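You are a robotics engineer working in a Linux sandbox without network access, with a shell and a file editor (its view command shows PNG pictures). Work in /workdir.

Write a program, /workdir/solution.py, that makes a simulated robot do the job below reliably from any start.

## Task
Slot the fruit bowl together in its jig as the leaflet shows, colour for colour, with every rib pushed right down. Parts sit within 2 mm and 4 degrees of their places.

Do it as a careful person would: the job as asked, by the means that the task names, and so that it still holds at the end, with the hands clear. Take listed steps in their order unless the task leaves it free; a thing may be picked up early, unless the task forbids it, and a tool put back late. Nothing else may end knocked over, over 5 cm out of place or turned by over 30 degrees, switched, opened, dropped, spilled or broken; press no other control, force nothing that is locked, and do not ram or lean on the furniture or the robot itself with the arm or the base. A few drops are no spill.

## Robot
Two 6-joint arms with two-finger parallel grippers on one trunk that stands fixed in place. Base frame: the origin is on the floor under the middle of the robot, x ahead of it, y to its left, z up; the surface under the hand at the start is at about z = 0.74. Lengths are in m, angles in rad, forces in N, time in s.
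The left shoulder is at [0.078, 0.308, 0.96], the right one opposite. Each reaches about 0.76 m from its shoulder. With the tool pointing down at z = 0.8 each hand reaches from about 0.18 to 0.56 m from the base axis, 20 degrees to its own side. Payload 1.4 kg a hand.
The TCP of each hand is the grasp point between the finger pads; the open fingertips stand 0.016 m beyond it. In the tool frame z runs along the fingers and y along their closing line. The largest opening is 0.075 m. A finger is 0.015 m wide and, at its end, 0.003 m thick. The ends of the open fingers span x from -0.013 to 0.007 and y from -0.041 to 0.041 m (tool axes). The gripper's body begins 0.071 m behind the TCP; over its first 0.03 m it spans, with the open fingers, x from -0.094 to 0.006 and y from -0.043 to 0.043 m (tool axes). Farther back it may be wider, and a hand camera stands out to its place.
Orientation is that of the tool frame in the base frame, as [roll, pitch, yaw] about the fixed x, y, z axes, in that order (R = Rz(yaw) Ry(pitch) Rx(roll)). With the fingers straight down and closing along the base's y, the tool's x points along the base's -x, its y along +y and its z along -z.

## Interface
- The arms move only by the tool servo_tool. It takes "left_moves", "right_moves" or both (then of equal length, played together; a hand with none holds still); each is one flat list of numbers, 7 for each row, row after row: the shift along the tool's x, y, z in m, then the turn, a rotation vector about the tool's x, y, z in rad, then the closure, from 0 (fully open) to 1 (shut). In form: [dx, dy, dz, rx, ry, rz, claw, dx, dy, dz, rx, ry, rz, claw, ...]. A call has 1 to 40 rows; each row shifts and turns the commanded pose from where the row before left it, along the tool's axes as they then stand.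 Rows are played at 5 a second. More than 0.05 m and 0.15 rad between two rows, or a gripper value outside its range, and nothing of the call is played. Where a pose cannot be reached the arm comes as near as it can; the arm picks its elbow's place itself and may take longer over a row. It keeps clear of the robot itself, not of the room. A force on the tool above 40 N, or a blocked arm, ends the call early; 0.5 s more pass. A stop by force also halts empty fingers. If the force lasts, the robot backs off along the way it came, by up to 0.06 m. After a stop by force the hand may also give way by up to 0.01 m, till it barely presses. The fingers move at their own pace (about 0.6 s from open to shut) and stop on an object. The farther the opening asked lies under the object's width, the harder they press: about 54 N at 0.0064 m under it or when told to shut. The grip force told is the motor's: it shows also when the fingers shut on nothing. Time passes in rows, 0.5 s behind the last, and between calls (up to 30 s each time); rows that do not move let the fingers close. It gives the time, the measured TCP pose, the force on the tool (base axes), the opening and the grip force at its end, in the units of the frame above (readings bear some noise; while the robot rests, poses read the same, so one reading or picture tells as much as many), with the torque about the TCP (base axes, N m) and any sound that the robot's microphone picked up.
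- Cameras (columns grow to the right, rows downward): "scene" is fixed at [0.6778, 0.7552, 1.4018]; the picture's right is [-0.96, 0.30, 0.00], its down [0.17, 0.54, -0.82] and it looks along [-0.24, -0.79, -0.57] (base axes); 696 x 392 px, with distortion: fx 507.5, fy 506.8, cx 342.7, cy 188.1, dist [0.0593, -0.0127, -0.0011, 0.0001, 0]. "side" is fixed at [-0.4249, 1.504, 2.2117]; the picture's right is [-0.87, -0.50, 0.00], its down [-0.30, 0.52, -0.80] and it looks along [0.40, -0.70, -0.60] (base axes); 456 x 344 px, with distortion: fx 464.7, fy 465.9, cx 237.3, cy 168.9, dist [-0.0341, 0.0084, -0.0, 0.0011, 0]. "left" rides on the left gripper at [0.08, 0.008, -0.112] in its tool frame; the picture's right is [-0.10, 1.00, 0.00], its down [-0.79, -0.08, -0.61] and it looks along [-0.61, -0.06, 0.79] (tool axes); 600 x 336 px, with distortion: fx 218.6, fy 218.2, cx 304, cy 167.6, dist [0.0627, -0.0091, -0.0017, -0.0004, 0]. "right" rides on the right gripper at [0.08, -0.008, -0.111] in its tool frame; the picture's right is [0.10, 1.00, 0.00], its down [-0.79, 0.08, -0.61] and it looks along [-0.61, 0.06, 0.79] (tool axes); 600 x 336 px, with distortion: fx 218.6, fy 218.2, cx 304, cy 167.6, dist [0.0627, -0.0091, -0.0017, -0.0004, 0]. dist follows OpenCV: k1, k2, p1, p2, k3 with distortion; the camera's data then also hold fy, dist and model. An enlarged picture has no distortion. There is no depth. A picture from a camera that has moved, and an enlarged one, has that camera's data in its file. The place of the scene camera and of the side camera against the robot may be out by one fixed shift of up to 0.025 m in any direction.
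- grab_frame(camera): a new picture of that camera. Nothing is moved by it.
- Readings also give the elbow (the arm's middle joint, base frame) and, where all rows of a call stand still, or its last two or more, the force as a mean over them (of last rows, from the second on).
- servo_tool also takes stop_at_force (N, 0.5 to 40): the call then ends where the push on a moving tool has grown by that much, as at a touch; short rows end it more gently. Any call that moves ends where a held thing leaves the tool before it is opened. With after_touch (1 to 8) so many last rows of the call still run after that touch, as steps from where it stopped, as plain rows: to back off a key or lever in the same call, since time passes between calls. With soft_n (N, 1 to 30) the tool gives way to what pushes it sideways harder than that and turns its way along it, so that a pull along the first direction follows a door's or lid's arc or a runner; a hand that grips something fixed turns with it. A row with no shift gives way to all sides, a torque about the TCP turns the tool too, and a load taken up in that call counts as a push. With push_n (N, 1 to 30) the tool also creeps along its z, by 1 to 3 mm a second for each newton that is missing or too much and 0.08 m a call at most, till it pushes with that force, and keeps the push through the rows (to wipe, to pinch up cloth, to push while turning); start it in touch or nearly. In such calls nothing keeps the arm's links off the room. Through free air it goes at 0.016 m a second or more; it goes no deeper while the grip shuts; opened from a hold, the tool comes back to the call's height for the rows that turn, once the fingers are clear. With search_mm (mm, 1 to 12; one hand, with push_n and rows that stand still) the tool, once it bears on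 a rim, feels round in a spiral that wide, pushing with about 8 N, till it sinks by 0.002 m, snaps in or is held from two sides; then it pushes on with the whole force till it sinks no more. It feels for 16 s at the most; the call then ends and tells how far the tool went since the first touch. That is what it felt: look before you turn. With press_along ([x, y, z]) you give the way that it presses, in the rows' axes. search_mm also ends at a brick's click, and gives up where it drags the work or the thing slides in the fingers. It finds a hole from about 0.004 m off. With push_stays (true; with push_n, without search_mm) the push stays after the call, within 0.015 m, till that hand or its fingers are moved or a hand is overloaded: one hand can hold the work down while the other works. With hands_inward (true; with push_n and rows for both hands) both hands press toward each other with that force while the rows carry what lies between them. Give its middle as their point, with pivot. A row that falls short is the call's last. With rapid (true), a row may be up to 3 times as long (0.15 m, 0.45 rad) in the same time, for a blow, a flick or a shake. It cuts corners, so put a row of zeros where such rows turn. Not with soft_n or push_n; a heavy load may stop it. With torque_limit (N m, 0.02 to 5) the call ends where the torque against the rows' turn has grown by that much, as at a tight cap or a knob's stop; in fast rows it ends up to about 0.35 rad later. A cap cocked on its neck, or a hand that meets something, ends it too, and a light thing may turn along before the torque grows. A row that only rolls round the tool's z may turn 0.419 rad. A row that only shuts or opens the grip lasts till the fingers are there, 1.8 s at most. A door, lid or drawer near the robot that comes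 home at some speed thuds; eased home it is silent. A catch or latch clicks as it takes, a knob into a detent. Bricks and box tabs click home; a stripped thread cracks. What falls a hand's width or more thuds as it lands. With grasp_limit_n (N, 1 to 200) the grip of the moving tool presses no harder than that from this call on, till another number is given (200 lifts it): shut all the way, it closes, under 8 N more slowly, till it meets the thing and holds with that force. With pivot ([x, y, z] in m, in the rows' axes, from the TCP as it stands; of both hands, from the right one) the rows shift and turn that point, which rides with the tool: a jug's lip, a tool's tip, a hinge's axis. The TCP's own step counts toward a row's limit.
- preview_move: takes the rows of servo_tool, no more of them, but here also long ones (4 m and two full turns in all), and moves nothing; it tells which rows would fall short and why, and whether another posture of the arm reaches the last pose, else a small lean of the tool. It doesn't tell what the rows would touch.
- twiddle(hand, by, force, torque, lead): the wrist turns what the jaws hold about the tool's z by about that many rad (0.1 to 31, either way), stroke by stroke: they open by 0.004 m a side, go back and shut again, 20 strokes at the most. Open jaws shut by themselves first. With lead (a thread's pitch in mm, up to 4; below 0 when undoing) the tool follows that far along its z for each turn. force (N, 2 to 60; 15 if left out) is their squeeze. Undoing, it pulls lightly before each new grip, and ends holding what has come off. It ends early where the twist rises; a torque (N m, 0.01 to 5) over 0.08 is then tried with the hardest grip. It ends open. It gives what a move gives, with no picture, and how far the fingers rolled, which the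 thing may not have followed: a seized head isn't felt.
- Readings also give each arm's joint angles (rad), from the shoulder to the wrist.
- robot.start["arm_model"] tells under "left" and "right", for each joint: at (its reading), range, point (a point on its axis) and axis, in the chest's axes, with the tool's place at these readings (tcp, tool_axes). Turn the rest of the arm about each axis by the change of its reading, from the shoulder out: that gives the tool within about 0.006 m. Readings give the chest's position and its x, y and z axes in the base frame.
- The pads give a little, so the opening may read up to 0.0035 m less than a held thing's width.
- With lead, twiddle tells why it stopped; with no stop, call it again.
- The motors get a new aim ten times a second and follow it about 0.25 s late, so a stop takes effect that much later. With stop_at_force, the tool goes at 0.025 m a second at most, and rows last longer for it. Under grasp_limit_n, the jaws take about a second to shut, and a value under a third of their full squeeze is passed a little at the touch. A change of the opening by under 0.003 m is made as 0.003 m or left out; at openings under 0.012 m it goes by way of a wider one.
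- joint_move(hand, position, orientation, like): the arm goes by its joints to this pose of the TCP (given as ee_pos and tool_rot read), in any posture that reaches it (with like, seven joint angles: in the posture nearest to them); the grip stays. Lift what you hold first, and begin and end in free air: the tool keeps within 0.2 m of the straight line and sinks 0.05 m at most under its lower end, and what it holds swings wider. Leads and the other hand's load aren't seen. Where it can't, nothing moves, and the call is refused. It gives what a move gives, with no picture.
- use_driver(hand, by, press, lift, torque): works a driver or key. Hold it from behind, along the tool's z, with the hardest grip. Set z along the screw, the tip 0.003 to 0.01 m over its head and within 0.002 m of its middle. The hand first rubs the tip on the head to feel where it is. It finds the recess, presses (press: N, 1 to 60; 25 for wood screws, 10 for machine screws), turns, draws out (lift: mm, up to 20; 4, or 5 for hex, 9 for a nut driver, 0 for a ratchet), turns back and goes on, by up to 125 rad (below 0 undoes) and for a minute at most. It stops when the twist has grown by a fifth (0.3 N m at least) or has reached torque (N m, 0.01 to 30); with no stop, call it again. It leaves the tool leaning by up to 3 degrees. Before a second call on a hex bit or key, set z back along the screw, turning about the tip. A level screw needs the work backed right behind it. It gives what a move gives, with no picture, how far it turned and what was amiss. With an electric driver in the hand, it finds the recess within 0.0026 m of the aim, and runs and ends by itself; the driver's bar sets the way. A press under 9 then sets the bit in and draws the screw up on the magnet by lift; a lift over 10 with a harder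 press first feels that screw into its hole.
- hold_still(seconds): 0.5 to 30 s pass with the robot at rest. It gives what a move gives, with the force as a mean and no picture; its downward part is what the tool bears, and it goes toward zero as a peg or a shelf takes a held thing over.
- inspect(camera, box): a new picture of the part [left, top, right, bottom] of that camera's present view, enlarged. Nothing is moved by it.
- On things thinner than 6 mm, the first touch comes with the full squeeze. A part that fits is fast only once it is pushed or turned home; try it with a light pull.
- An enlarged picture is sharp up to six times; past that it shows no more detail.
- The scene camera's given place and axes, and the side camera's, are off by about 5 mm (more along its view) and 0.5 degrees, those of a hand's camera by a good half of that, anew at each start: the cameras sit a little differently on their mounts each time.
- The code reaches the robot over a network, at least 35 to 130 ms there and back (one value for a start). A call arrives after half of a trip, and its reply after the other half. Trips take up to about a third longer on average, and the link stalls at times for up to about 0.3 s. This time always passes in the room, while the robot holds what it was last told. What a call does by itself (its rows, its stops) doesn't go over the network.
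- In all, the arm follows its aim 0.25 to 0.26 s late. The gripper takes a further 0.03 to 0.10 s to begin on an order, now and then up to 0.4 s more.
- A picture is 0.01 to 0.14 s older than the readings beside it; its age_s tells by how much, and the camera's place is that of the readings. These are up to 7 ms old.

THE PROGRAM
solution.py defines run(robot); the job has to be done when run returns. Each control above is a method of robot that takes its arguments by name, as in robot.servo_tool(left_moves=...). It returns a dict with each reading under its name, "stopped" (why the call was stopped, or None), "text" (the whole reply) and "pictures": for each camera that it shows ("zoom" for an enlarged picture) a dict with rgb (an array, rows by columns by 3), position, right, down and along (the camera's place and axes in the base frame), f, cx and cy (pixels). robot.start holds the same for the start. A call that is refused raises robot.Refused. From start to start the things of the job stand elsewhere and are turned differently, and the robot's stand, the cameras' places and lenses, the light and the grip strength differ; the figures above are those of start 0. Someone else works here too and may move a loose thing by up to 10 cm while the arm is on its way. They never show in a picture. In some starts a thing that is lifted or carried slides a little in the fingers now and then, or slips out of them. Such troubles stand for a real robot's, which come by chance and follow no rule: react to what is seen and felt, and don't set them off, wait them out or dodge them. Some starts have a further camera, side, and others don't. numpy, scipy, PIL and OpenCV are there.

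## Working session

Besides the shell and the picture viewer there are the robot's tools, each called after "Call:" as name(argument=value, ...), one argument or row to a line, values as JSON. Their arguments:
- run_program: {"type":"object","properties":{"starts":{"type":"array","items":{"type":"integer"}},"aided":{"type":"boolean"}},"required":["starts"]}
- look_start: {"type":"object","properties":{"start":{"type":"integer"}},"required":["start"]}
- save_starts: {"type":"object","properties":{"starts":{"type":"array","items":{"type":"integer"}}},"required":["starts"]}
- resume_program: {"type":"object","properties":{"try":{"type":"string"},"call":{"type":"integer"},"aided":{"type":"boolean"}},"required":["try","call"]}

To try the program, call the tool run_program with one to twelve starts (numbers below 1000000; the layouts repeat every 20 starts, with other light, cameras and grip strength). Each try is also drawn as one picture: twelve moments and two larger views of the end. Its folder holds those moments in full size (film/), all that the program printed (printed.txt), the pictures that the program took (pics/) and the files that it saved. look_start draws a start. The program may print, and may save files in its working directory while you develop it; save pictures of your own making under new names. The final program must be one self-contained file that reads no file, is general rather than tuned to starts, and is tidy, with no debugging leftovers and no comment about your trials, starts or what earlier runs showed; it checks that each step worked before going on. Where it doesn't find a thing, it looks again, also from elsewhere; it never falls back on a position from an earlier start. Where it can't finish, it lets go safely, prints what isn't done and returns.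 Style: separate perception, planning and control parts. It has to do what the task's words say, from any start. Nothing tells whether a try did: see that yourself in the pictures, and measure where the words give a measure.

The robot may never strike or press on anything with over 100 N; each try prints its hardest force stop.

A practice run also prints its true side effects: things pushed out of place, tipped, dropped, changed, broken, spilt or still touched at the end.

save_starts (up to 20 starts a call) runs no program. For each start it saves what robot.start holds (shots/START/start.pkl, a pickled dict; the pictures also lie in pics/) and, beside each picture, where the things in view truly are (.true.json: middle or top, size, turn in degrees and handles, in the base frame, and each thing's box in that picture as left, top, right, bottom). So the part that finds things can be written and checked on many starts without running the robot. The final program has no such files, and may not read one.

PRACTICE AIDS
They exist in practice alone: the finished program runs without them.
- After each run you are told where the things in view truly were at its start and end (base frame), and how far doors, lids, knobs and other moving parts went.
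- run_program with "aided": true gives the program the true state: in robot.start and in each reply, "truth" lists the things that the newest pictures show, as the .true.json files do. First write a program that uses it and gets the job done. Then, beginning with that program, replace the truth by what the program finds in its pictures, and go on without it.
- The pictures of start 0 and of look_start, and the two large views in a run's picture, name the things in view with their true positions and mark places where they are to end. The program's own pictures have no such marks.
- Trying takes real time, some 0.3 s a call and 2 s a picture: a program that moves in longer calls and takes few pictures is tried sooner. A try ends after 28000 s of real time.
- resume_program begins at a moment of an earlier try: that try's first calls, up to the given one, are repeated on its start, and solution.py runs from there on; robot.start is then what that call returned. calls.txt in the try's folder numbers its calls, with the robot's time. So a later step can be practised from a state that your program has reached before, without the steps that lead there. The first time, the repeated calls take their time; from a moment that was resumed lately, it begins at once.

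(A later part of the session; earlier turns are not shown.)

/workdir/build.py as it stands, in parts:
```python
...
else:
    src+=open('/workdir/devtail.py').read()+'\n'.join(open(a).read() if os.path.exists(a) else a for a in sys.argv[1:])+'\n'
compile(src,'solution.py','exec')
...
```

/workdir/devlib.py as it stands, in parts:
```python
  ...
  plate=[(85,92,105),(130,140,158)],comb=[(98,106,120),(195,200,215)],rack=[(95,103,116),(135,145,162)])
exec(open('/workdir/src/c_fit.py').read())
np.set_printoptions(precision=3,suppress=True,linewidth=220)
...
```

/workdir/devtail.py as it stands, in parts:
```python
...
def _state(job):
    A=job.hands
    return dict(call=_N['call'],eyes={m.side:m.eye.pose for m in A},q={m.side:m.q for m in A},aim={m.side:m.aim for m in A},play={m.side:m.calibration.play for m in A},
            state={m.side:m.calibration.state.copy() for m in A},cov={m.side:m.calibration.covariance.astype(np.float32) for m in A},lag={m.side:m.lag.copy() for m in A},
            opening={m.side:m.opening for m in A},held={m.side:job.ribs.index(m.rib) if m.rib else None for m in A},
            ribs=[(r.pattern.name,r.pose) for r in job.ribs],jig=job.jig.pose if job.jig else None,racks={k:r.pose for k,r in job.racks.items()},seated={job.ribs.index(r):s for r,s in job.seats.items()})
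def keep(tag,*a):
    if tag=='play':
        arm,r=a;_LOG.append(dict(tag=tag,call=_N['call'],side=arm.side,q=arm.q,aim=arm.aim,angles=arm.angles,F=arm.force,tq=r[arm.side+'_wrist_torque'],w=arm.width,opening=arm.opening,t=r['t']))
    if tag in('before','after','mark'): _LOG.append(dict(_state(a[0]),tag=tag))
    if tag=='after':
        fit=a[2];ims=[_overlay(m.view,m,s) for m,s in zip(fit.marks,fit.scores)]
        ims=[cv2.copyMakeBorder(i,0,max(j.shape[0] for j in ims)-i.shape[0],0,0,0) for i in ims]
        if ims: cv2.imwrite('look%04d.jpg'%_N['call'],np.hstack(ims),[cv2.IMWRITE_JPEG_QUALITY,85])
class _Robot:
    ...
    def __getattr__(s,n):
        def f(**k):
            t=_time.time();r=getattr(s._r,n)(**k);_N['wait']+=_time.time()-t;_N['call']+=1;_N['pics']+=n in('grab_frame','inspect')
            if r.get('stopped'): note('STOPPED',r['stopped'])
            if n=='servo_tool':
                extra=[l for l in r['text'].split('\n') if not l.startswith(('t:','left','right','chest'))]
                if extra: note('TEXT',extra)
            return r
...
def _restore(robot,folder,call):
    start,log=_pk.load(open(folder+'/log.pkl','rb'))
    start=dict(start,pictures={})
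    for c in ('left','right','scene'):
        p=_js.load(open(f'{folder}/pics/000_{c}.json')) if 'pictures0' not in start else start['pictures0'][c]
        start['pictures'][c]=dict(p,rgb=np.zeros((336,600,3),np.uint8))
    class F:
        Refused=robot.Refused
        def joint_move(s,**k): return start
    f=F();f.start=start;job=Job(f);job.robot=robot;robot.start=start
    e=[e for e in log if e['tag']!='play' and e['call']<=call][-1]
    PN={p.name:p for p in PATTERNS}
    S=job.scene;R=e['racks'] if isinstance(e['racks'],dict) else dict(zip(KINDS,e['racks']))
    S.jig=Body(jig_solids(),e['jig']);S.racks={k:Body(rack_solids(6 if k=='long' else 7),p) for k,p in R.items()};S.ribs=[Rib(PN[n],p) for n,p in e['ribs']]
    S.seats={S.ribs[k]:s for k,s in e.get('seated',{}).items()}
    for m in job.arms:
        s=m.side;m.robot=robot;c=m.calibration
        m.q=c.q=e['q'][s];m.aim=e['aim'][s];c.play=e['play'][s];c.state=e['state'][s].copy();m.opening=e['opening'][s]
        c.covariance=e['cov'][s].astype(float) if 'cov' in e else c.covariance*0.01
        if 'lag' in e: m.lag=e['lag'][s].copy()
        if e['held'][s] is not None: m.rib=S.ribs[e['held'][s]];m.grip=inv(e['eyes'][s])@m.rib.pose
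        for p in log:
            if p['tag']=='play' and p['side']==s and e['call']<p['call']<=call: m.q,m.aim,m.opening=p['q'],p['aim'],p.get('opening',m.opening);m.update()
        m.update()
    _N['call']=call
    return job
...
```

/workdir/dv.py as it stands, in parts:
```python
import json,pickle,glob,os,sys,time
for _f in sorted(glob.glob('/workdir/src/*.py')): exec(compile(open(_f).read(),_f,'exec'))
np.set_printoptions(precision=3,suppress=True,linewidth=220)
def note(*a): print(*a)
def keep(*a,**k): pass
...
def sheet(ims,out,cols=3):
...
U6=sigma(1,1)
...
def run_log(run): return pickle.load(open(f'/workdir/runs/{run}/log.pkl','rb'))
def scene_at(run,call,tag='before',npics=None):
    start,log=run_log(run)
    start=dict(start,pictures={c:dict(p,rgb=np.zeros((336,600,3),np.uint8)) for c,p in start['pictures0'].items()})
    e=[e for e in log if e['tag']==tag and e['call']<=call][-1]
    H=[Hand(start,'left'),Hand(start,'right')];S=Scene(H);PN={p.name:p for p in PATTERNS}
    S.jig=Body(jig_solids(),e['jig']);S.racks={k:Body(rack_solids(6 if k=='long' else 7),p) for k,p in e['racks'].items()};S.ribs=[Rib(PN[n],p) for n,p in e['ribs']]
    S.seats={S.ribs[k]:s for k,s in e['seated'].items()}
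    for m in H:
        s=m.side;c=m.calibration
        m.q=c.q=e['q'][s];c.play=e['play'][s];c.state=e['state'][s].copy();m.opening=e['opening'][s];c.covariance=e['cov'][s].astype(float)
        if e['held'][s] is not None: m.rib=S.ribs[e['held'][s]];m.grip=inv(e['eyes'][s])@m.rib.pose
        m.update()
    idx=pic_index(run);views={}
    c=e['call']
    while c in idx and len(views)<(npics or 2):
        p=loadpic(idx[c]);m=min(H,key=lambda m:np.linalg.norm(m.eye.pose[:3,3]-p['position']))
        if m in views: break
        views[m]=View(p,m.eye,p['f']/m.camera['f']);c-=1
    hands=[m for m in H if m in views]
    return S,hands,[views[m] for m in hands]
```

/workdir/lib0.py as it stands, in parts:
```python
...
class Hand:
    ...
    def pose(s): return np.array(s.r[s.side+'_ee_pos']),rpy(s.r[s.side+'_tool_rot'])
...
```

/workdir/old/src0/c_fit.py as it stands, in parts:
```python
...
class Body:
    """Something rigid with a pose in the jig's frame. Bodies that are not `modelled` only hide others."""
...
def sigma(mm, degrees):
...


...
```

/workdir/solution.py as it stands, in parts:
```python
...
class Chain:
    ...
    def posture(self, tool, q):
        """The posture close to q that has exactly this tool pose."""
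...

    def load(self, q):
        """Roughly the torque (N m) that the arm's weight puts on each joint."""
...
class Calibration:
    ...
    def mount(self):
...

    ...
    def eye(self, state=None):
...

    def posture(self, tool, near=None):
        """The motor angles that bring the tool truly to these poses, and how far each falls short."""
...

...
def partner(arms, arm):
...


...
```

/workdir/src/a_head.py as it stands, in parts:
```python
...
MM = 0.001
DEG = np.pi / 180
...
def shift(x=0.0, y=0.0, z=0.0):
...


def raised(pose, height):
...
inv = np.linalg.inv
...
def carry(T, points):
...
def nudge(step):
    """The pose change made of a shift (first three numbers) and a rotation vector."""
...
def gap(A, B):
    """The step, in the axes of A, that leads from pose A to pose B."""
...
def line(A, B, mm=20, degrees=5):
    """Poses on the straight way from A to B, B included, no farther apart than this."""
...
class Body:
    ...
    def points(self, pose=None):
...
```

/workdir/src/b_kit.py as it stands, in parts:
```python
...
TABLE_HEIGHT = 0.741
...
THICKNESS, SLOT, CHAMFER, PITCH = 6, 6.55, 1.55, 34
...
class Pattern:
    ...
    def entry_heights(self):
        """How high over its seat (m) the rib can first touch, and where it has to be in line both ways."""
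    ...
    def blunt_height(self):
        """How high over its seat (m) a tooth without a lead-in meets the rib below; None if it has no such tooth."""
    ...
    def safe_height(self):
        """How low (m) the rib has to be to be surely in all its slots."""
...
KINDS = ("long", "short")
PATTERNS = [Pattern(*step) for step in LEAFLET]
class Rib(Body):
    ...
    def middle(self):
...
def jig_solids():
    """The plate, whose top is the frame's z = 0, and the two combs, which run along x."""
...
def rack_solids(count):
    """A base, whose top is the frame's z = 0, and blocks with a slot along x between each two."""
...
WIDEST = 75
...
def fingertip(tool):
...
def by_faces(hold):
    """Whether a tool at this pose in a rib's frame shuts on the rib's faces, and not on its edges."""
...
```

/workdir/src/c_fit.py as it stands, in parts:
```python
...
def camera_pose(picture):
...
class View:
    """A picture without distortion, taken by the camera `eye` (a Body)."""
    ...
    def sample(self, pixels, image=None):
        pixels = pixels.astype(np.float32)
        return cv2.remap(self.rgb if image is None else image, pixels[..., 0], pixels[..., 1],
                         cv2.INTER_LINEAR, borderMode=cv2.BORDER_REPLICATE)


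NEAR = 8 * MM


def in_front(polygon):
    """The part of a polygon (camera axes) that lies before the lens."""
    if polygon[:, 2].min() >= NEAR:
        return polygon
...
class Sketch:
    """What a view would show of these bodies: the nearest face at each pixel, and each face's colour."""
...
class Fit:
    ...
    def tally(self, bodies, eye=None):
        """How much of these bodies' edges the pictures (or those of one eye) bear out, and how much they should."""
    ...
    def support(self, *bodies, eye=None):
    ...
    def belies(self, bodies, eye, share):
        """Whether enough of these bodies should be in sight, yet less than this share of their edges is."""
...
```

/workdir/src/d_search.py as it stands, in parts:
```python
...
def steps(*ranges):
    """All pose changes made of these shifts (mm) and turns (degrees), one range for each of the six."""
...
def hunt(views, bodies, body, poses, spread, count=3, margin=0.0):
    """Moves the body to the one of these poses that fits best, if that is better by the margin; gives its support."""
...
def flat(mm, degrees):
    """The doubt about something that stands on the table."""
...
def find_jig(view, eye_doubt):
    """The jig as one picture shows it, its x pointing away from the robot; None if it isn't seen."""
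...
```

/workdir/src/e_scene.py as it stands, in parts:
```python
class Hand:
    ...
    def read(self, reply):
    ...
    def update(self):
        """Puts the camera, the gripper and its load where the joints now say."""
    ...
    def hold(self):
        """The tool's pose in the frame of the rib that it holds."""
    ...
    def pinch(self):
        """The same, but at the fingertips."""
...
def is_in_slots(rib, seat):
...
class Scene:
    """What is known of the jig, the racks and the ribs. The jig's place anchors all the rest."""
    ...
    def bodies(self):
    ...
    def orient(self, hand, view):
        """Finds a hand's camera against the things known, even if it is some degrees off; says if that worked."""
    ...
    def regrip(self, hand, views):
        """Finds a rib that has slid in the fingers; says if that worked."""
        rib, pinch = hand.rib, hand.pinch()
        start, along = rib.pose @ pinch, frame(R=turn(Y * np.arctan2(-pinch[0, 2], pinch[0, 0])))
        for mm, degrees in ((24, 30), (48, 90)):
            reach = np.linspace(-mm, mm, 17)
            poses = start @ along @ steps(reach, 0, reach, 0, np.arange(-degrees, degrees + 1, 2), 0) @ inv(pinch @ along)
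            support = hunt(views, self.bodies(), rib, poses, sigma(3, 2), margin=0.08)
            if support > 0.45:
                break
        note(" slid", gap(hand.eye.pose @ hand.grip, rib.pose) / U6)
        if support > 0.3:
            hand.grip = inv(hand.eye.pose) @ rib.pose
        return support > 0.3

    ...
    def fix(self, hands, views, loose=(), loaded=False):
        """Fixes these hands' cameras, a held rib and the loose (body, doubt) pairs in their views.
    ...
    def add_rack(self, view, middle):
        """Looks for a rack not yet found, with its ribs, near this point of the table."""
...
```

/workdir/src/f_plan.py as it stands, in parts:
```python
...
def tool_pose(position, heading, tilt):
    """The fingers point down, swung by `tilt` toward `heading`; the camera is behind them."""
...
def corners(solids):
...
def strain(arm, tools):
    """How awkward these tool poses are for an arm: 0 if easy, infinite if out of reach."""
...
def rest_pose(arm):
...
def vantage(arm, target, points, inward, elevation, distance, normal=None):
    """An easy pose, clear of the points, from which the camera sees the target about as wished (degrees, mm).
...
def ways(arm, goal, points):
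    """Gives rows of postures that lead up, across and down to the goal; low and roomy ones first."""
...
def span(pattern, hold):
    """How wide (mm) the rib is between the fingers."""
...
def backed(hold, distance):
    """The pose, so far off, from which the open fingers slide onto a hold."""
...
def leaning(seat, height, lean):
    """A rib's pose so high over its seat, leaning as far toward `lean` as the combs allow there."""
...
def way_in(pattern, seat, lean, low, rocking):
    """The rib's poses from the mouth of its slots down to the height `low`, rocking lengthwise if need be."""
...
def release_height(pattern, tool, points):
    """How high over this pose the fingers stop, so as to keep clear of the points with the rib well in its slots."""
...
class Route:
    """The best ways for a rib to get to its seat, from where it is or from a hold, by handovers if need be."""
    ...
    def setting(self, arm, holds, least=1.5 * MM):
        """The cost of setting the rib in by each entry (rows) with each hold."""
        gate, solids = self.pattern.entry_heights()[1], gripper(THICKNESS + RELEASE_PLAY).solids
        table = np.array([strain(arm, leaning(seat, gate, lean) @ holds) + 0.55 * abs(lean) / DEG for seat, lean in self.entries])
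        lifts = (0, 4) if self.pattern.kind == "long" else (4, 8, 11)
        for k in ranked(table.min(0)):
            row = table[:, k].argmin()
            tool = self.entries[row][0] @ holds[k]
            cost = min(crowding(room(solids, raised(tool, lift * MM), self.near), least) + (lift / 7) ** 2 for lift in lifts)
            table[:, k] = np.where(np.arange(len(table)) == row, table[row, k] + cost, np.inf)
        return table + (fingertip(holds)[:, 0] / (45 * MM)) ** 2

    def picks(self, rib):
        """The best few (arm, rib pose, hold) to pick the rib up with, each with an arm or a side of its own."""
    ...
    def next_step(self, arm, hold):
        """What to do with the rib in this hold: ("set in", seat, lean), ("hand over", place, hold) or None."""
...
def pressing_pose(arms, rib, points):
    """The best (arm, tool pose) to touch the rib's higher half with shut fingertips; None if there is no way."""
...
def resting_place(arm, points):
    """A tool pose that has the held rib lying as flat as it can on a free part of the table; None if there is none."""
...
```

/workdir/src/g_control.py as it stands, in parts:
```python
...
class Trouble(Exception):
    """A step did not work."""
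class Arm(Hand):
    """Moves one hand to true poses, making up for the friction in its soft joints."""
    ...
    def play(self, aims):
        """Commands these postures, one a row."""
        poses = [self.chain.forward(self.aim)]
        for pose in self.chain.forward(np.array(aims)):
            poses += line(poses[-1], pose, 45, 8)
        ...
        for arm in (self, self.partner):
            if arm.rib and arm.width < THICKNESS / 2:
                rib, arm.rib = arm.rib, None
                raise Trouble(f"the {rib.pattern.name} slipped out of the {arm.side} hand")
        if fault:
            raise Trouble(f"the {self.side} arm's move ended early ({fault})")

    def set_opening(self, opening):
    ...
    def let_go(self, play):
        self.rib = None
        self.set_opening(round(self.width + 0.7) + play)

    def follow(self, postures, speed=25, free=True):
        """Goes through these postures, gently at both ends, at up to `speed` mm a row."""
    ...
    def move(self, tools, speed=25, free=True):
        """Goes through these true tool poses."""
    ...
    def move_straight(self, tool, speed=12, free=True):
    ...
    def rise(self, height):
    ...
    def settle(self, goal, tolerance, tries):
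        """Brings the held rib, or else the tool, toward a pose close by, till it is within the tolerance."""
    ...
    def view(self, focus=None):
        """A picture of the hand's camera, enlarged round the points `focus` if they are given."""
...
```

```bash
cd /workdir && python3 - <<'EOF'
p='src/e_scene.py';s=open(p).read()
old=s[s.index("        start, along = rib.pose @ pinch"):s.index("            support = hunt(views, self.bodies(), rib, poses, sigma(3, 2)")]
new='''        start = rib.pose @ pinch
        for reach, turns in ((range(-24, 25, 3), range(-30, 31, 2)), (range(-48, 49, 4), range(-70, 71, 2))):
            poses = start @ steps(reach, 0, reach, 0, turns, 0) @ inv(pinch)
'''
s=s.replace(old,new)
open(p,'w').write(s)
p='src/g_control.py';s=open(p).read()
s=s.replace('''                rib, arm.rib = arm.rib, None
                raise''','''                rib, arm.rib = arm.rib, None
                rib.lost = True
                raise''')
s=s.replace("self.set_opening(round(self.width + 0.7) + play)","self.set_opening(self.width + play)")
s=s.replace("if arm.rib and arm.width < THICKNESS / 2:","if arm.rib and arm.width <= THICKNESS / 2:")
open(p,'w').write(s)
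EOF
cat > src/h_job.py <<'EOF'
# ======================================================================================
# Control: the job
# ======================================================================================

class Job:
    # Where a hand watches from: heading inward and elevation (degrees), distance (mm).
    WATCH, WATCH_HANDOVER = (52, 36, 350), (40, 30, 330)
    APPROACH = 45 * MM

    def __init__(self, robot):
        self.robot = robot
        self.arms = [Arm(robot, "left"), Arm(robot, "right")]
        self.arms[0].partner, self.arms[1].partner = self.arms[::-1]
        self.scene = Scene(self.arms)

    def holder(self):
        return next((arm for arm in self.arms if arm.rib), None)

    # ---- moving about and looking ----

    def obstacles(self, arm):
        return np.r_[self.scene.obstacles(arm.rib), arm.partner.body.points()]

    def go(self, arm, goal):
        """Takes a hand to a pose if it has a free way there; says if it had."""
        way = next(filter(arm.can_follow, itertools.islice(ways(arm, goal, self.obstacles(arm)), 8)), None)
        if way is not None:
            arm.follow(way)
        return way is not None

    def travel(self, arm, goal):
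        """Takes a hand to a pose; an empty partner makes room if need be."""
        other = arm.partner
        if not (self.go(arm, goal) or not other.rib and self.go(other, rest_pose(other)) and self.go(arm, goal)):
            raise Trouble(f"the {arm.side} hand has no free way")

    def rest(self, arm):
        if np.linalg.norm(gap(arm.body.pose, rest_pose(arm))[:3]) > 30 * MM:
            self.travel(arm, rest_pose(arm))

    def face(self, arm, viewpoint, target=None, normal=None):
        """Takes an empty hand to where its camera sees the target, or else the jig."""
        target = self.scene.jig.pose[:3, 3] if target is None else target
        goal = vantage(arm, target, self.obstacles(arm), *viewpoint, normal)
        if goal is None:
            raise Trouble(f"the {arm.side} hand has no place to look from")
        self.travel(arm, goal)
        if arm.opening < WIDEST:
            arm.set_opening(WIDEST)

    def look(self, arms, loose=(), focus=None, loaded=False):
        """Takes pictures with these hands and brings the scene up to date; gives the views and their fit."""
        views = [arm.view(None if arm.rib else focus) for arm in arms]
        pinches_before = {arm: arm.pinch() for arm in arms if arm.rib}
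        fit = self.scene.fix(arms, views, loose, loaded)
        if fit is None:
            raise Trouble("the pictures don't show what was expected")
        for arm, before in pinches_before.items():
            if (np.abs(gap(before, arm.pinch())) > sigma(7, 6)).any():
                raise Trouble(f"the {arm.rib.pattern.name} slid in the {arm.side} hand")
        return views, fit

    def bowl_focus(self, *extra):
        return np.concatenate([carry(self.scene.jig.pose, corners(self.scene.jig.solids[1:])), *extra])

    # ---- finding things ----

    def jig_sightings(self):
        """Gives the jig as one camera after another shows it, with the hands moved about in between."""
        for spot, inward in ((None, 0), ((0.18, 0.48, 1.0), 0), ((0.28, 0.27, 1.0), 40)):
            for arm in self.arms if spot else []:
                position = np.multiply(spot, (1, arm.outward, 1))
                arm.move(line(arm.body.pose, tool_pose(position, -inward * arm.outward * DEG, inward / 3 * DEG)))
            for camera in [name for name in ("scene", "side") if name in self.robot.start["pictures"]]:
                picture = self.robot.grab_frame(camera=camera)["pictures"][camera]
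                yield find_jig(View(picture, Body(pose=camera_pose(picture))), sigma(12, 0.6))
            for arm in self.arms if inward else []:
                yield find_jig(arm.view(), sigma(10, 3))

    def calibrate(self, arm):
        """Looks at the jig from several sides; says if it was seen where it is thought to be."""
        seen = 0
        for viewpoint in ((55, 55, 420), (75, 45, 380), (45, 38, 400)):
            with contextlib.suppress(Trouble):
                self.face(arm, viewpoint)
                seen += self.scene.orient(arm, arm.view())
        return seen >= 2

    def survey(self):
        scene = self.scene
        for scene.jig in filter(None, self.jig_sightings()):
            if all(self.calibrate(arm) for arm in self.arms):
                break
        else:
            raise Trouble("the jig was not found")
        for (aside, inward), arm in itertools.product(((250, 0), (280, 20), (190, -15), (380, 0)), self.arms):
            if len(scene.racks) < len(KINDS):
                target = scene.jig.pose[:3, 3] + np.array([-15, aside * arm.outward, 0]) * MM
                with contextlib.suppress(Trouble):
                    self.face(arm, (inward, 55, 380), target)
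                    (view,), _ = self.look([arm])
                    scene.add_rack(view, target)
        if len(scene.racks) < len(KINDS):
            raise Trouble("the racks of ribs were not found")
        for arm in self.arms:
            self.face(arm, (25, 45, 400), scene.jig.pose[:3, 3] + Y * arm.outward * 90 * MM)
        self.look(self.arms, [(rack, flat(1.5, 0.3)) for rack in scene.racks.values()]
                  + [(rib, sigma((3, 1, 0.2), (1.5, 0.2, 0.4))) for rib in scene.ribs])

    def stills(self, target, viewpoints, focus=None):
        """Views of the target by each hand in turn, which stay good after the hands have moved on."""
        stills = []
        for arm in self.arms:
            self.rest(arm.partner)
            for viewpoint in viewpoints:
                with contextlib.suppress(Trouble):
                    self.face(arm, viewpoint, target)
                    (view,), _ = self.look([arm], focus=focus)
                    stills.append(view.still([hand.body for hand in self.arms]))
        return stills

    def find_again(self, rib):
        """Looks for a lost rib: first round where it was last, then all over the work place."""
        last = np.r_[rib.middle()[:2], TABLE_HEIGHT]
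        views = self.stills(last, ((10, 60, 380), (40, 42, 380), (75, 55, 380)))
        keep("stills", self.scene, views, rib)
        raise RuntimeError("lost")

    # ---- handling a rib ----

    def close_in(self, arm, rib, hold, lookers):
        """Slides the open fingers onto the hold and shuts them; backs off again if that doesn't work."""
        opening = arm.opening
        try:
            for back in (24 * MM, 0):
                goal = rib.pose @ backed(hold, back)
                arm.move_straight(goal)
                arm.settle(goal, sigma((1.5, 1.2, 1.5), 1.2), 4)
                self.look(lookers)
            error = gap(rib.pose @ hold, arm.body.pose)
            arm.set_opening(0)
            note("grasp", arm.side, error / U6, "width", arm.width)
            if not -3 < arm.width - span(rib.pattern, hold) < 3 + 3 * (not by_faces(hold)):
                raise Trouble(f"the {arm.side} hand missed the {rib.pattern.name}")
        except Trouble:
            arm.set_opening(opening)
            arm.move_straight(rib.pose @ backed(hold, self.APPROACH))
            rib.lost = not self.holder()
            raise
        arm.partner.rib = None
        arm.rib, arm.grip = rib, inv(hold @ nudge(error * (1, 0, 1, 0, 1, 0)) @ arm.calibration.mount())
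        arm.update()

    def pick_up(self, rib, arm, pose, hold):
        note("PICK", rib.pattern.name, arm.side, fingertip(hold) / MM, "faces", by_faces(hold))
        rib.pose = pose
        self.rest(arm.partner)
        arm.set_opening(span(rib.pattern, hold) + PICK_PLAY)
        self.travel(arm, pose @ backed(hold, self.APPROACH))
        _, fit = self.look([arm], [(rib, sigma((1, 1, 0.3), (2, 0.3, 0.7)))])
        note("presence %.2f" % fit.support(rib), np.array(fit.tally([rib])), gap(pose, rib.pose) / U6)
        if fit.belies([rib], None, 0.25):
            rib.lost = True
            raise Trouble(f"the {rib.pattern.name} is not where it was")
        self.close_in(arm, rib, hold, [arm])
        arm.rise(30 * MM)

    def hand_over(self, giver, place, hold):
        rib, taker = giver.rib, giver.partner
        note("HAND OVER", taker.side, fingertip(hold) / MM, gap(shift(*self.scene.jig.pose[:3, 3]), place) / U6)
        self.rest(taker)
        self.travel(giver, place @ giver.hold())
        self.face(taker, self.WATCH_HANDOVER, rib.middle() - Z * 40 * MM, rib.pose[:3, 1])
        self.look(self.arms)
        taker.set_opening(THICKNESS + HANDOVER_PLAY)
        self.travel(taker, rib.pose @ backed(hold, self.APPROACH))
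        self.look(self.arms)
        away = inv(giver.hold()) @ backed(giver.hold(), 40 * MM)
        self.close_in(taker, rib, hold, self.arms)
        giver.let_go(HANDOVER_PLAY)
        giver.move_straight(giver.body.pose @ away, free=False)
        self.rest(giver)

    def put_down(self, arm):
        rib, goal = arm.rib, resting_place(arm, self.obstacles(arm))
        if goal is None:
            raise Trouble(f"there is no place to put the {rib.pattern.name} down")
        note("PUT DOWN", goal[:3, 3] / MM)
        self.travel(arm, raised(goal, 30 * MM))
        arm.move_straight(goal, 5, free=False)
        arm.let_go(PICK_PLAY)
        rib.lost = True
        arm.move_straight(arm.body.pose @ shift(z=-self.APPROACH), 8, free=False)

    def align(self, arm, goal, focus):
        """Brings the held rib to a pose close by, as both cameras show it; gives the error that is left."""
        tolerance = sigma((0.7, 0.6, 2.5), (1.2, 0.8, 0.3))
        for tries_left in range(4, -1, -1):
            self.look(self.arms, focus=focus)
            error = gap(goal, arm.rib.pose)
            note(" align", error / U6)
            if (np.abs(error) < (1.3 if tries_left > 1 else 2.2) * tolerance).all():
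                return error
            if tries_left:
                arm.settle(goal, tolerance, 3)
        raise Trouble(f"the {arm.rib.pattern.name} does not come into line with its slots")

    def set_in(self, arm, seat, lean):
        """Lowers the held rib into its slots and lets go once it is seen to be in."""
        rib, pattern = arm.rib, arm.rib.pattern
        first, gate = pattern.entry_heights()
        focus = self.bowl_focus(rib.points(seat), rib.points(raised(seat, first)))
        note("SET IN lean", lean / DEG, arm.calibration.posture(leaning(seat, gate, lean) @ arm.hold())[0] * 100)
        self.travel(arm, leaning(seat, first + 25 * MM, lean) @ arm.hold())
        self.face(arm.partner, self.WATCH, seat[:3, 3], seat[:3, 1])
        self.look(self.arms, focus=focus)
        for attempt in range(4):
            for height in (first + 4 * MM, gate + 4 * MM)[attempt % 2:]:
                arm.move_straight(leaning(seat, height, lean) @ arm.hold(), 8, free=attempt == 0)
                error = self.align(arm, leaning(seat, height, lean), focus)
            # What is left of the error is kept: to reverse a joint on the way down would do more harm.
            kept = nudge(error * (1, 1, 0, 1, 0, 1)) @ arm.hold()
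            low = max(release_height(pattern, seat @ arm.hold(), self.scene.obstacles(rib)), 3 * MM if lean else 0)
            way = way_in(pattern, seat, lean, low, rocking=attempt > 0)
            arm.move([pose @ kept for pose in way], 2 if attempt or pattern.blunt_height() else 4, free=False)
            self.look(self.arms, focus=focus, loaded=True)
            error = gap(seat, rib.pose)
            note("down", attempt, "low", round(low / MM), error / U6)
            if error[2] + 0.05 * abs(error[4]) < pattern.safe_height():
                arm.play([(arm.aim + arm.q) / 2])
                arm.let_go(RELEASE_PLAY)
                self.scene.seats[rib] = seat
                arm.rise(35 * MM)
                return
        raise Trouble(f"the {pattern.name} does not go into its slots")

    def bring(self, rib, seat):
        """Takes the rib from where it is, in a hand or not, to its seat."""
        route = Route(self.arms, rib.pattern, seat, self.scene.jig, self.scene.obstacles(rib))
        if not self.holder():
            choices = route.picks(rib)
            if not choices:
                rib.lost = True
                raise Trouble(f"the {rib.pattern.name} can't be taken hold of")
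            self.misses += 1
            self.pick_up(rib, *choices[(self.misses - 1) // 2 % len(choices)])
            self.misses = 0
        for _ in range(4):
            arm = self.holder()
            step = route.next_step(arm, arm.hold())
            if step is None:
                break
            if step[0] == "set in":
                return self.set_in(arm, *step[1:])
            self.hand_over(arm, *step[1:])
        self.put_down(self.holder())
        raise Trouble(f"no hold on the {rib.pattern.name} led to its seat")

    def press(self, rib):
        """Pushes a rib that stands proud down with shut fingertips."""
        choice = pressing_pose(self.arms, rib, self.scene.obstacles(rib))
        if choice is None:
            raise Trouble(f"the {rib.pattern.name} can't be pressed")
        arm, tool = choice
        touch = carry(inv(rib.pose), fingertip(tool))
        depth = min(fingertip(tool)[2] - self.scene.seats[rib][2, 3] - touch[2], 15 * MM) + 12 * MM
        note("PRESS", rib.pattern.name, arm.side, touch / MM, depth / MM)
        self.rest(arm.partner)
        self.travel(arm, raised(tool, 30 * MM))
        arm.set_opening(0)
        arm.move_straight(raised(tool, 8 * MM))
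        for _ in range(2):
            self.look([arm])
            arm.settle(raised(tool, 8 * MM), sigma((2, 0.8, 2), 1.5), 3)
        arm.move_straight(raised(tool, -depth), 3, free=False)
        arm.move_straight(raised(tool, 30 * MM), 8, free=False)

    def check_bowl(self, in_view=False):
        """Sees that the ribs set in so far are right down, pressing if need be; gives those that aren't."""
        seats = self.scene.seats
        for presses_left in (3, 2, 1, 0):
            for arm in [] if in_view else self.arms:
                self.face(arm, self.WATCH)
            focus = self.bowl_focus(*(rib.points(seat) for rib, seat in seats.items()))
            strays = self.scene.strays([arm.view(focus) for arm in self.arms])
            if strays is None:
                raise Trouble("the bowl is not seen")
            proud = [rib for rib, support in strays.items() if support > 0.3 and is_in_slots(rib, seats[rib])]
            if not presses_left or not strays or not (proud or in_view):
                return list(strays)
            if not in_view:
                self.press(proud[0])
            in_view = False

    def get_clear(self):
        """Lifts a hand that holds a rib off whatever it is at, and takes an empty one aside."""
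        for arm in sorted(self.arms, key=lambda arm: arm.rib is not None):
            if arm.rib:
                arm.rise(np.clip(TABLE_HEIGHT + 170 * MM - arm.body.pose[2, 3], 5 * MM, 70 * MM))
            else:
                if arm.opening == 0:
                    arm.let_go(RELEASE_PLAY)
                self.rest(arm)

    def fit_rib(self, pattern, seat):
        scene, self.misses = self.scene, 0
        rib = next(rib for rib in scene.ribs if rib.pattern is pattern and rib not in scene.seats)
        for attempt in range(12):
            keep("mark", scene)
            try:
                if attempt:
                    self.get_clear()
                if rib.lost:
                    self.find_again(rib)
                    if is_in_slots(rib, seat):
                        scene.seats[rib] = seat
                placed = rib in scene.seats
                if not placed:
                    self.bring(rib, seat)
                if rib not in self.check_bowl(in_view=not placed):
                    return
                del scene.seats[rib]
                rib.lost = True
                raise Trouble(f"the {pattern.name} is not right down")
            except Trouble as trouble:
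                print(f"Trying again: {trouble}.")
                note("TROUBLE", trouble)
        raise Trouble(f"the {pattern.name} could not be fitted")

    def assemble(self):
        self.survey()
        for pattern in PATTERNS:
            for seat in pattern.seats():
                self.fit_rib(pattern, self.scene.jig.pose @ seat)
        strays = self.check_bowl()
        if strays:
            raise Trouble("not right down: " + ", ".join(rib.pattern.name for rib in strays))

    def withdraw(self):
        """Puts down what a hand still holds, and takes both hands aside."""
        with contextlib.suppress(Trouble, self.robot.Refused):
            if self.holder():
                self.get_clear()
                self.put_down(self.holder())
        for arm in self.arms if self.scene.jig else []:
            with contextlib.suppress(Trouble, self.robot.Refused):
                self.rest(arm)


def run(robot):
    job = Job(robot)
    try:
        job.assemble()
        print("The bowl is together, with every rib right down.")
    except (Trouble, robot.Refused) as trouble:
        total = sum(len(pattern.seats()) for pattern in PATTERNS)
        print(f"The bowl is not finished: {trouble}. {len(job.scene.seats)} of its {total} ribs are set in.")
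    job.withdraw()
EOF
python3 - <<'EOF'
p='/workdir/src/c_fit.py';s=open(p).read()
s=s.replace('''                         cv2.INTER_LINEAR, borderMode=cv2.BORDER_REPLICATE)

''','''                         cv2.INTER_LINEAR, borderMode=cv2.BORDER_REPLICATE)

    def still(self, grippers):
        """Cuts the view loose from its hand, and blanks out the grippers where they now are."""
        self.valid = self.valid & (cv2.dilate((Sketch(self, grippers).face > 0).astype(np.uint8), np.ones((7, 7))) == 0)
        self.eye = Body(pose=self.eye.pose)
        return self

''')
open(p,'w').write(s)
p='/workdir/devtail.py';s=open(p).read()
s=s.replace("ribs=[(r.pattern.name,r.pose) for r in job.ribs],","ribs=[(r.pattern.name,r.pose) for r in job.ribs],lost=[r.lost for r in job.ribs],width={m.side:m.width for m in A},")
s=s.replace("F=arm.force,","F=r[arm.side+'_ft_force'],")
s=s.replace("    if tag=='after':\n","""    if tag=='stills':
        _pk.dump((_state(a[0]),a[0].ribs.index(a[2]),[dict(rgb=np.clip(v.rgb.round(),0,255).astype(np.uint8),valid=np.packbits(v.valid),eye=v.eye.pose,focal=v.focal,centre=v.centre,zoom=v.zoom) for v in a[1]],_N.get('truth')),open('stills%04d.pkl'%_N['call'],'wb'))
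    if tag=='after':
""")
s=s.replace("if not l.startswith(('t:','left','right','chest'))]","if not l.startswith(('t:','left_','right_','chest'))]")
s=s.replace("            if r.get('stopped')","            if r.get('truth'): _N['truth']=r['truth']\n            if n=='preview_move' and 'fall short' in r['text']: note('PREVIEW',r['text'][:300])\n            if r.get('stopped')")
s=s.replace("    for m in job.arms:\n        s=m.side;","    for r,l in zip(S.ribs,e.get('lost',[])): r.lost=l\n    for m in job.arms:\n        s=m.side;m.width=e['width'][s];")
s=s.replace("m.q,m.aim,m.opening=p['q'],p['aim'],p.get('opening',m.opening);","m.q,m.aim,m.opening,m.width=p['q'],p['aim'],p['opening'],p['w'];")
open(p,'w').write(s)
p='/workdir/dv.py';s=open(p).read()
s=s.replace("    for m in H:\n        s=m.side;","    for r,l in zip(S.ribs,e.get('lost',[])): r.lost=l\n    H[0].partner,H[1].partner=H[::-1]\n    for m in H:\n        s=m.side;m.width=e['width'][s] if 'width' in e else max(6,e['opening'][s]);")
open(p,'w').write(s)
EOF
cat > /tmp/plan.py <<'EOF'
import sys;sys.path.insert(0,'/workdir')
from dv import *
import dv
dv.note=lambda *a:None
run=sys.argv[1]
st,log=run_log(run)
c=[e['call'] for e in log if e['tag']=='mark'][0]
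S,_,_=scene_at(run,c,'mark')
H=S.hands
def put(h,tool):
    h.q=h.calibration.posture(tool,h.chain.rest)[0];h.update()
def go(h,goal):
    t=time.time()
    w=next(ways(h,goal,np.r_[S.obstacles(h.rib),h.partner.body.points()]),None)
    if w is None: print('   NO WAY',h.side);put(h,goal);return
    h.q=w[-1];h.update()
    e=np.linalg.norm(gap(h.body.pose,goal)[:3])
    if e>2e-3: print('   ends off',e)
print('jig',S.jig.pose[:3,3])
for p in PATTERNS:
  for seat in p.seats():
    seat=S.jig.pose@seat;t=time.time()
    rib=next(r for r in S.ribs if r.pattern is p and r not in S.seats)
    R=Route(H,p,seat,S.jig,S.obstacles(rib))
    ch=R.picks(rib);arm,pose,hold=ch[0];rib.pose=pose
    out=f'{p.name}: {len(ch)} picks {arm.side} {(fingertip(hold)/MM).round()} t{np.arctan2(hold[0,2],-hold[2,2])/DEG:.0f}'
    go(arm.partner,rest_pose(arm.partner));arm.opening=20;arm.update();go(arm,pose@backed(hold,.045));put(arm,pose@hold)
    arm.rib=rib;arm.grip=inv(hold@arm.calibration.mount());arm.opening=0;arm.width=6;put(arm,raised(pose@hold,.03))
    for _ in range(4):
        step=R.next_step(arm,arm.hold())
        if step is None: out+=' NONE';break
        if step[0]=='set in':
            first,gate=p.entry_heights()
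            go(arm,leaning(step[1],first+.025,step[2])@arm.hold())
            o=arm.partner;v=vantage(o,seat[:3,3],np.r_[S.obstacles(),arm.body.points()],52,36,350,seat[:3,1]);go(o,v)
            d=o.eye.pose[:3,3]-seat[:3,3]
            out+=f' | set lean {step[2]/DEG:.0f} low {release_height(p,step[1]@arm.hold(),S.obstacles(rib))/MM:.0f} strain {strain(arm,leaning(step[1],gate,step[2])@arm.hold()):.1f} watch {np.linalg.norm(d)/MM:.0f} {abs(d@seat[:3,1])/np.linalg.norm(d):.2f}'
            put(arm,raised(step[1]@arm.hold(),.035));arm.rib=None;arm.opening=14;rib.pose=step[1];S.seats[rib]=step[1];arm.update();break
        _,place,h2=step;go(arm,place@arm.hold());o=arm.partner
        v=vantage(o,rib.middle()-Z*.04,np.r_[S.obstacles(),arm.body.points()],40,30,330,rib.pose[:3,1]);go(o,v);o.opening=30;o.update();go(o,rib.pose@backed(h2,.045));put(o,rib.pose@h2)
        out+=f' | over at {(gap(shift(*S.jig.pose[:3,3]),place)/U6).round()} {(fingertip(h2)/MM).round()}'
        g=arm.hold();arm.rib=None;arm.opening=30;put(arm,rib.pose@backed(g,.04));o.rib=rib;o.opening=0;o.width=6;o.grip=inv(h2@o.calibration.mount());o.update();go(arm,rest_pose(arm));arm=o
    print(out,f'({time.time()-t:.0f}s)',flush=True)
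EOF
nproc; export OMP_NUM_THREADS=1; for r in 103 113 106; do python3 /tmp/plan.py 015_start$r > /tmp/p$r.txt 2>&1 & done; wait; cat /tmp/p103.txt /tmp/p113.txt /tmp/p106.txt | cut -c1-220
```

```text
2
jig [ 0.512 -0.046  0.749]
   ends off 0.002305482692614843
   ends off 0.002596047904956569
   ends off 0.002296289719817529
   ends off 0.0024447102190639416
long walnut rib: 1 picks left [-110.    0.   41.] t40 | over at [-80.   0. 105.  -0.  -0. -90.] [17. -0. 11.] | set lean 0 low 0 strain 0.0 watch 349 0.55 (19s)
   ends off 0.002536579368208411
   ends off 0.0031654636794765244
   ends off 0.0023671944693068824
long walnut rib: 3 picks left [-76.   0.  27.] t30 | set lean 8 low 0 strain 0.2 watch 349 0.43 (19s)
   NO WAY left
   ends off 0.003011234760830146
   ends off 0.002118868629363139
long padauk rib: 1 picks left [-8.  0. 22.] t25 | set lean 0 low 0 strain 0.4 watch 349 0.43 (21s)
   ends off 0.0022311556119321953
   ends off 0.002572720766949201
   ends off 0.002305998831033925
   ends off 0.0027771818738086345
long padauk rib: 3 picks left [-110.    0.   43.] t30 | over at [-80.   0. 105.  -0.  -0. -90.] [17. -0. 22.] | set lean 0 low 0 strain 0.6 watch 350 0.55 (17s)
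   ends off 0.0028829505503651224
   ends off 0.002878420717747655
long maple rib: 1 picks left [ 0.  0. 28.] t25 | set lean 0 low 0 strain 0.0 watch 349 0.43 (14s)
   ends off 0.0024297165943856407
   ends off 0.002690144786468218
   ends off 0.0022238878870217997
   ends off 0.0029467180120637416
long maple rib: 1 picks left [-68.   0.  33.] t30 | over at [-80.   0. 105.  -0.  -0. -90.] [51. -0. 36.] | set lean 4 low 5 strain 0.8 watch 350 0.55 (13s)
   ends off 0.0020723215940770976
   ends off 0.0025110927396596403
short walnut rib: 1 picks right [-102.    0.   43.] t25 | set lean 0 low 0 strain 0.0 watch 390 0.67 (17s)
   ends off 0.0020856118505182576
   ends off 0.002434081108970581
   ends off 0.002736482140918583
short padauk rib: 1 picks right [-34.   0.  20.] t15 | set lean 0 low 0 strain 0.0 watch 350 0.68 (16s)
   ends off 0.0021210854923349926
   ends off 0.002671889080234121
   ends off 0.0025874228898230232
short padauk rib: 2 picks right [-34.   0.  20.] t15 | set lean 0 low 0 strain 1.0 watch 350 0.67 (17s)
   ends off 0.002239054985769319
   ends off 0.0025129999069065973
   ends off 0.0027470945291609185
short oak rib: 1 picks right [ 0.  0. 25.] t15 | set lean 0 low 4 strain 0.0 watch 350 0.72 (17s)
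   ends off 0.0020742637794720683
   ends off 0.0027876128787325577
   ends off 0.002387284910514214
short oak rib: 2 picks right [-34.   0.  26.] t25 | set lean 0 low 7 strain 0.3 watch 350 0.63 (13s)
   ends off 0.0022271935474601125
   ends off 0.002443734989673236
   ends off 0.002845752483583583
short maple rib: 1 picks right [ 0.  0. 41.] t15 | set lean 0 low 2 strain 0.0 watch 350 0.72 (9s)
   ends off 0.0021364789506012143
   ends off 0.0020530684109974786
   ends off 0.0024345322827795035
   ends off 0.0026369520688936925
short maple rib: 1 picks right [-85.   0.  43.] t55 | over at [-80.   0. 105. -12. -12.  89.] [34. -0. 42.] | set lean 0 low 1 strain 0.1 watch 349 0.75 (10s)
jig [ 0.525 -0.085  0.749]
   ends off 0.0021518222967656713
   ends off 0.0025461765709142783
long walnut rib: 3 picks right [-76.   0.  27.] t35 | set lean 0 low 0 strain 0.0 watch 353 0.56 (14s)
   ends off 0.002420125075923244
   ends off 0.002776966610629648
   ends off 0.0029174851205239437
   ends off 0.0028202761900443536
long walnut rib: 2 picks left [-110.    0.   41.] t40 | over at [-80.   0. 105.  -0.  -0. -90.] [17. -0. 11.] | set lean 0 low 0 strain 0.0 watch 353 0.56 (17s)
   ends off 0.0023874482646540364
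   ends off 0.002808213554337843
   ends off 0.0026170152000624634
   ends off 0.002505092110242703
long padauk rib: 1 picks left [-110.    0.   43.] t40 | over at [-80.   0. 105.  -0.  -0. -90.] [ 9. -0. 16.] | set lean 0 low 0 strain 0.0 watch 353 0.56 (21s)
   ends off 0.0025064405937878973
   ends off 0.0026820750133164047
   ends off 0.002379986844831635
   ends off 0.002982354654249515
long padauk rib: 3 picks left [-110.    0.   43.] t30 | over at [-80.   0. 105.   0.   0. -80.] [17. -0. 16.] | set lean 0 low 0 strain 0.4 watch 353 0.56 (18s)
   ends off 0.002905628860484362
   ends off 0.003059240988524655
long maple rib: 1 picks left [-17.   0.  28.] t30 | set lean 0 low 0 strain 0.1 watch 352 0.43 (14s)
   ends off 0.002550414617059582
   ends off 0.0028137625451749907
   ends off 0.002331405900452089
   ends off 0.0031468135967645822
long maple rib: 2 picks left [-76.   0.  35.] t30 | over at [-80.   0. 105.   0.   0. -80.] [51. -0. 30.] | set lean 4 low 0 strain 0.9 watch 353 0.56 (14s)
   ends off 0.0027239420127675817
short walnut rib: 1 picks right [-102.    0.   43.] t25 | set lean 0 low 0 strain 0.0 watch 394 0.68 (21s)
   ends off 0.002152321194582533
   ends off 0.0023694793869184745
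   ends off 0.0029616810934915703
short padauk rib: 1 picks right [-34.   0.  20.] t15 | set lean 0 low 0 strain 0.0 watch 353 0.68 (16s)
   ends off 0.0020879142523823114
   ends off 0.0025581697954354912
   ends off 0.0027962989257358526
short padauk rib: 1 picks right [-34.   0.  20.] t15 | set lean 0 low 0 strain 0.0 watch 354 0.68 (17s)
   ends off 0.002288050786942262
   ends off 0.0024555104753066093
   ends off 0.002984176240060183
short oak rib: 1 picks right [ 0.  0. 25.] t15 | set lean 0 low 4 strain 0.0 watch 353 0.73 (16s)
   ends off 0.002062982727965397
   ends off 0.00266392642628007
   ends off 0.0027293217775505286
short oak rib: 1 picks right [-34.   0.  26.] t15 | set lean 0 low 3 strain 0.8 watch 354 0.68 (13s)
   ends off 0.0022554752509449604
   ends off 0.0023879514066663674
   ends off 0.0030870516783191664
short maple rib: 1 picks right [ 0.  0. 41.] t20 | set lean 0 low 2 strain 0.0 watch 353 0.73 (8s)
   ends off 0.002049991671409315
   ends off 0.002780532544898088
   ends off 0.0025467912145234004
short maple rib: 1 picks right [-34.   0.  38.] t25 | set lean 0 low 9 strain 0.1 watch 354 0.72 (9s)
jig [ 0.533 -0.137  0.749]
   ends off 0.0023927051719716975
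   ends off 0.0025316130666118916
long walnut rib: 2 picks right [-17.   0.  17.] t35 | set lean 0 low 0 strain 0.0 watch 352 0.56 (11s)
   ends off 0.0022880510343914187
   ends off 0.0029260842652882083
   ends off 0.0029654843391615
   ends off 0.002795783262024856
long walnut rib: 3 picks left [-110.    0.   41.] t40 | over at [-80.   0. 105.  -0.  -0. -90.] [17. -0. 11.] | set lean 0 low 0 strain 0.0 watch 352 0.56 (15s)
   ends off 0.002218418861823939
   ends off 0.0028638980393656402
   ends off 0.002497505133134178
long padauk rib: 1 picks left [-110.    0.   43.] t40 | over at [-80.   0. 105.  -0.  -0. -90.] [ 9. -0. 16.] | set lean 0 low 0 strain 0.0 watch 352 0.57 (17s)
   ends off 0.00240824308682048
   ends off 0.0028697744191086122
   ends off 0.003149728161680539
long padauk rib: 2 picks left [-110.    0.   43.] t30 | over at [-80.   0. 105.  12. -12. -89.] [17. -0. 16.] | set lean 0 low 0 strain 1.2 watch 353 0.56 (15s)
   ends off 0.0029345188495976584
   ends off 0.00323573608172648
long maple rib: 2 picks left [-17.   0.  28.] t40 | set lean 0 low 0 strain 0.2 watch 351 0.42 (12s)
   ends off 0.0024998386455057837
   ends off 0.0029124687447860185
   ends off 0.0032261996875302466
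long maple rib: 2 picks left [-102.    0.   43.] t30 | over at [-80.   0. 105.  12. -12. -89.] [17. -0. 28.] | set lean 8 low 0 strain 1.0 watch 353 0.60 (13s)
   ends off 0.002055827489736172
   ends off 0.002880707645311732
short walnut rib: 1 picks right [-102.    0.   43.] t25 | set lean 0 low 0 strain 0.0 watch 393 0.67 (14s)
   ends off 0.002385603526287316
   ends off 0.0022224961057276866
   ends off 0.0031406847314573143
short padauk rib: 1 picks right [-34.   0.  20.] t15 | set lean 0 low 0 strain 0.0 watch 353 0.67 (14s)
   ends off 0.002218926092954866
   ends off 0.0024001061350753736
   ends off 0.002946880972482729
short padauk rib: 1 picks right [-34.   0.  20.] t15 | set lean 0 low 0 strain 0.0 watch 353 0.67 (14s)
   ends off 0.0025038120343418746
   ends off 0.00234530350792538
   ends off 0.003169199122168123
short oak rib: 1 picks right [ 0.  0. 25.] t15 | set lean 0 low 4 strain 0.0 watch 353 0.72 (14s)
   ends off 0.0023918993672790156
   ends off 0.002645397283878714
   ends off 0.002863757729300951
short oak rib: 1 picks right [ 0.  0. 25.] t20 | set lean 0 low 3 strain 0.2 watch 353 0.67 (14s)
   ends off 0.002451821435280692
   ends off 0.0022996927788523835
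   ends off 0.003283885835310597
short maple rib: 1 picks right [ 0.  0. 41.] t20 | set lean 0 low 2 strain 0.0 watch 353 0.72 (11s)
   ends off 0.0022382158748884035
   ends off 0.002589157351203611
   ends off 0.0027217989079194034
short maple rib: 1 picks right [-34.   0.  38.] t20 | set lean 0 low 7 strain 0.1 watch 353 0.72 (13s)
```

```bash
cd /workdir && sed -i "s/if e>2e-3: print('   ends off',e)/if e>5e-3: print('   ends off',e)/; s/print('   NO WAY',h.side);/print('   NO WAY',h.side,h.body.pose[:3,3],goal[:3,3],'partner',h.partner.body.pose[:3,3],h.rib is not None,travel_room(h,h.body.pose,S.obstacles(h.rib)),travel_room(h,goal,S.obstacles(h.rib)),travel_room(h,goal,h.partner.body.points()));/" /tmp/plan.py && export OMP_NUM_THREADS=1; timeout 75 python3 /tmp/plan.py 015_start103 | cut -c1-220
```

```text
jig [ 0.512 -0.046  0.749]
long walnut rib: 1 picks left [-110.    0.   41.] t40 | over at [-80.   0. 105.  -0.  -0. -90.] [17. -0. 11.] | set lean 0 low 0 strain 0.0 watch 349 0.55 (13s)
long walnut rib: 3 picks left [-76.   0.  27.] t30 | set lean 8 low 0 strain 0.2 watch 349 0.43 (13s)
   NO WAY left [0.475 0.06  0.756] [0.531 0.299 0.83 ] partner [ 0.28  -0.358  0.981] False -0.010490298095694357 0.01453700855902097 0.03
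long padauk rib: 1 picks left [-8.  0. 22.] t25 | set lean 0 low 0 strain 0.4 watch 349 0.43 (14s)
long padauk rib: 3 picks left [-110.    0.   43.] t30 | over at [-80.   0. 105.  -0.  -0. -90.] [17. -0. 22.] | set lean 0 low 0 strain 0.6 watch 350 0.55 (11s)
long maple rib: 1 picks left [ 0.  0. 28.] t25 | set lean 0 low 0 strain 0.0 watch 349 0.43 (9s)
long maple rib: 1 picks left [-68.   0.  33.] t30 | over at [-80.   0. 105.  -0.  -0. -90.] [51. -0. 36.] | set lean 4 low 5 strain 0.8 watch 350 0.55 (9s)
```

```bash
cd /workdir && sed -i 's/ + 0.55 \* abs(lean) \/ DEG/ + 0.8 * abs(lean) \/ DEG/' src/f_plan.py && cat >> dv.py <<'EOF'
def old_stills(run,calls,name):
    out=[]
    for c in calls:
        S,hs,vs=scene_at(run,c,'after',1)
        out.append(vs[0].still([h.body for h in S.hands]))
    rib=next(r for r in S.ribs if r.pattern.name==name and r not in S.seats and (r.pose[2,3]>0.76));rib.lost=True
    return S,rib,out
def load_stills(f):
    e,k,vs,truth=pickle.load(open(f,'rb'));S=Scene([]);PN={p.name:p for p in PATTERNS}
    S.jig=Body(jig_solids(),e['jig']);S.racks={k:Body(rack_solids(6 if k=='long' else 7),p) for k,p in e['racks'].items()};S.ribs=[Rib(PN[n],p) for n,p in e['ribs']]
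    for r,l in zip(S.ribs,e['lost']): r.lost=l
    S.seats={S.ribs[k]:s for k,s in e['seated'].items()};views=[]
    for d in vs:
        v=View.__new__(View);v.rgb=d['rgb'].astype(np.float32);v.size=np.array(v.rgb.shape[1::-1]);v.valid=np.unpackbits(d['valid'])[:v.size.prod()].reshape(v.size[::-1])>0
        v.eye=Body(pose=d['eye']);v.focal,v.centre,v.zoom=d['focal'],d['centre'],d['zoom'];views.append(v)
    return S,S.ribs[k],views,truth
EOF
cat > /tmp/st.py <<'EOF'
import sys;sys.path.insert(0,'/workdir')
from dv import *
ims=[]
for run,calls,name in (('015_start102',(42,44,46,48),'long walnut rib'),('015_start114',(488,490,492,494),'short oak rib')):
    S,rib,vs=old_stills(run,calls,name);print(rib.pose[:3,3])
    for v in vs[::2]+vs[1:2]:
        im=np.clip(v.rgb,0,255).astype(np.uint8)[:,:,::-1].copy();im[~v.valid]//=3;ims.append(im)
sheet(ims,'/workdir/m1.png',3)
EOF
python3 /tmp/st.py
```

```text
[ 0.523 -0.047  0.797]
[ 0.499 -0.279  0.851]
```

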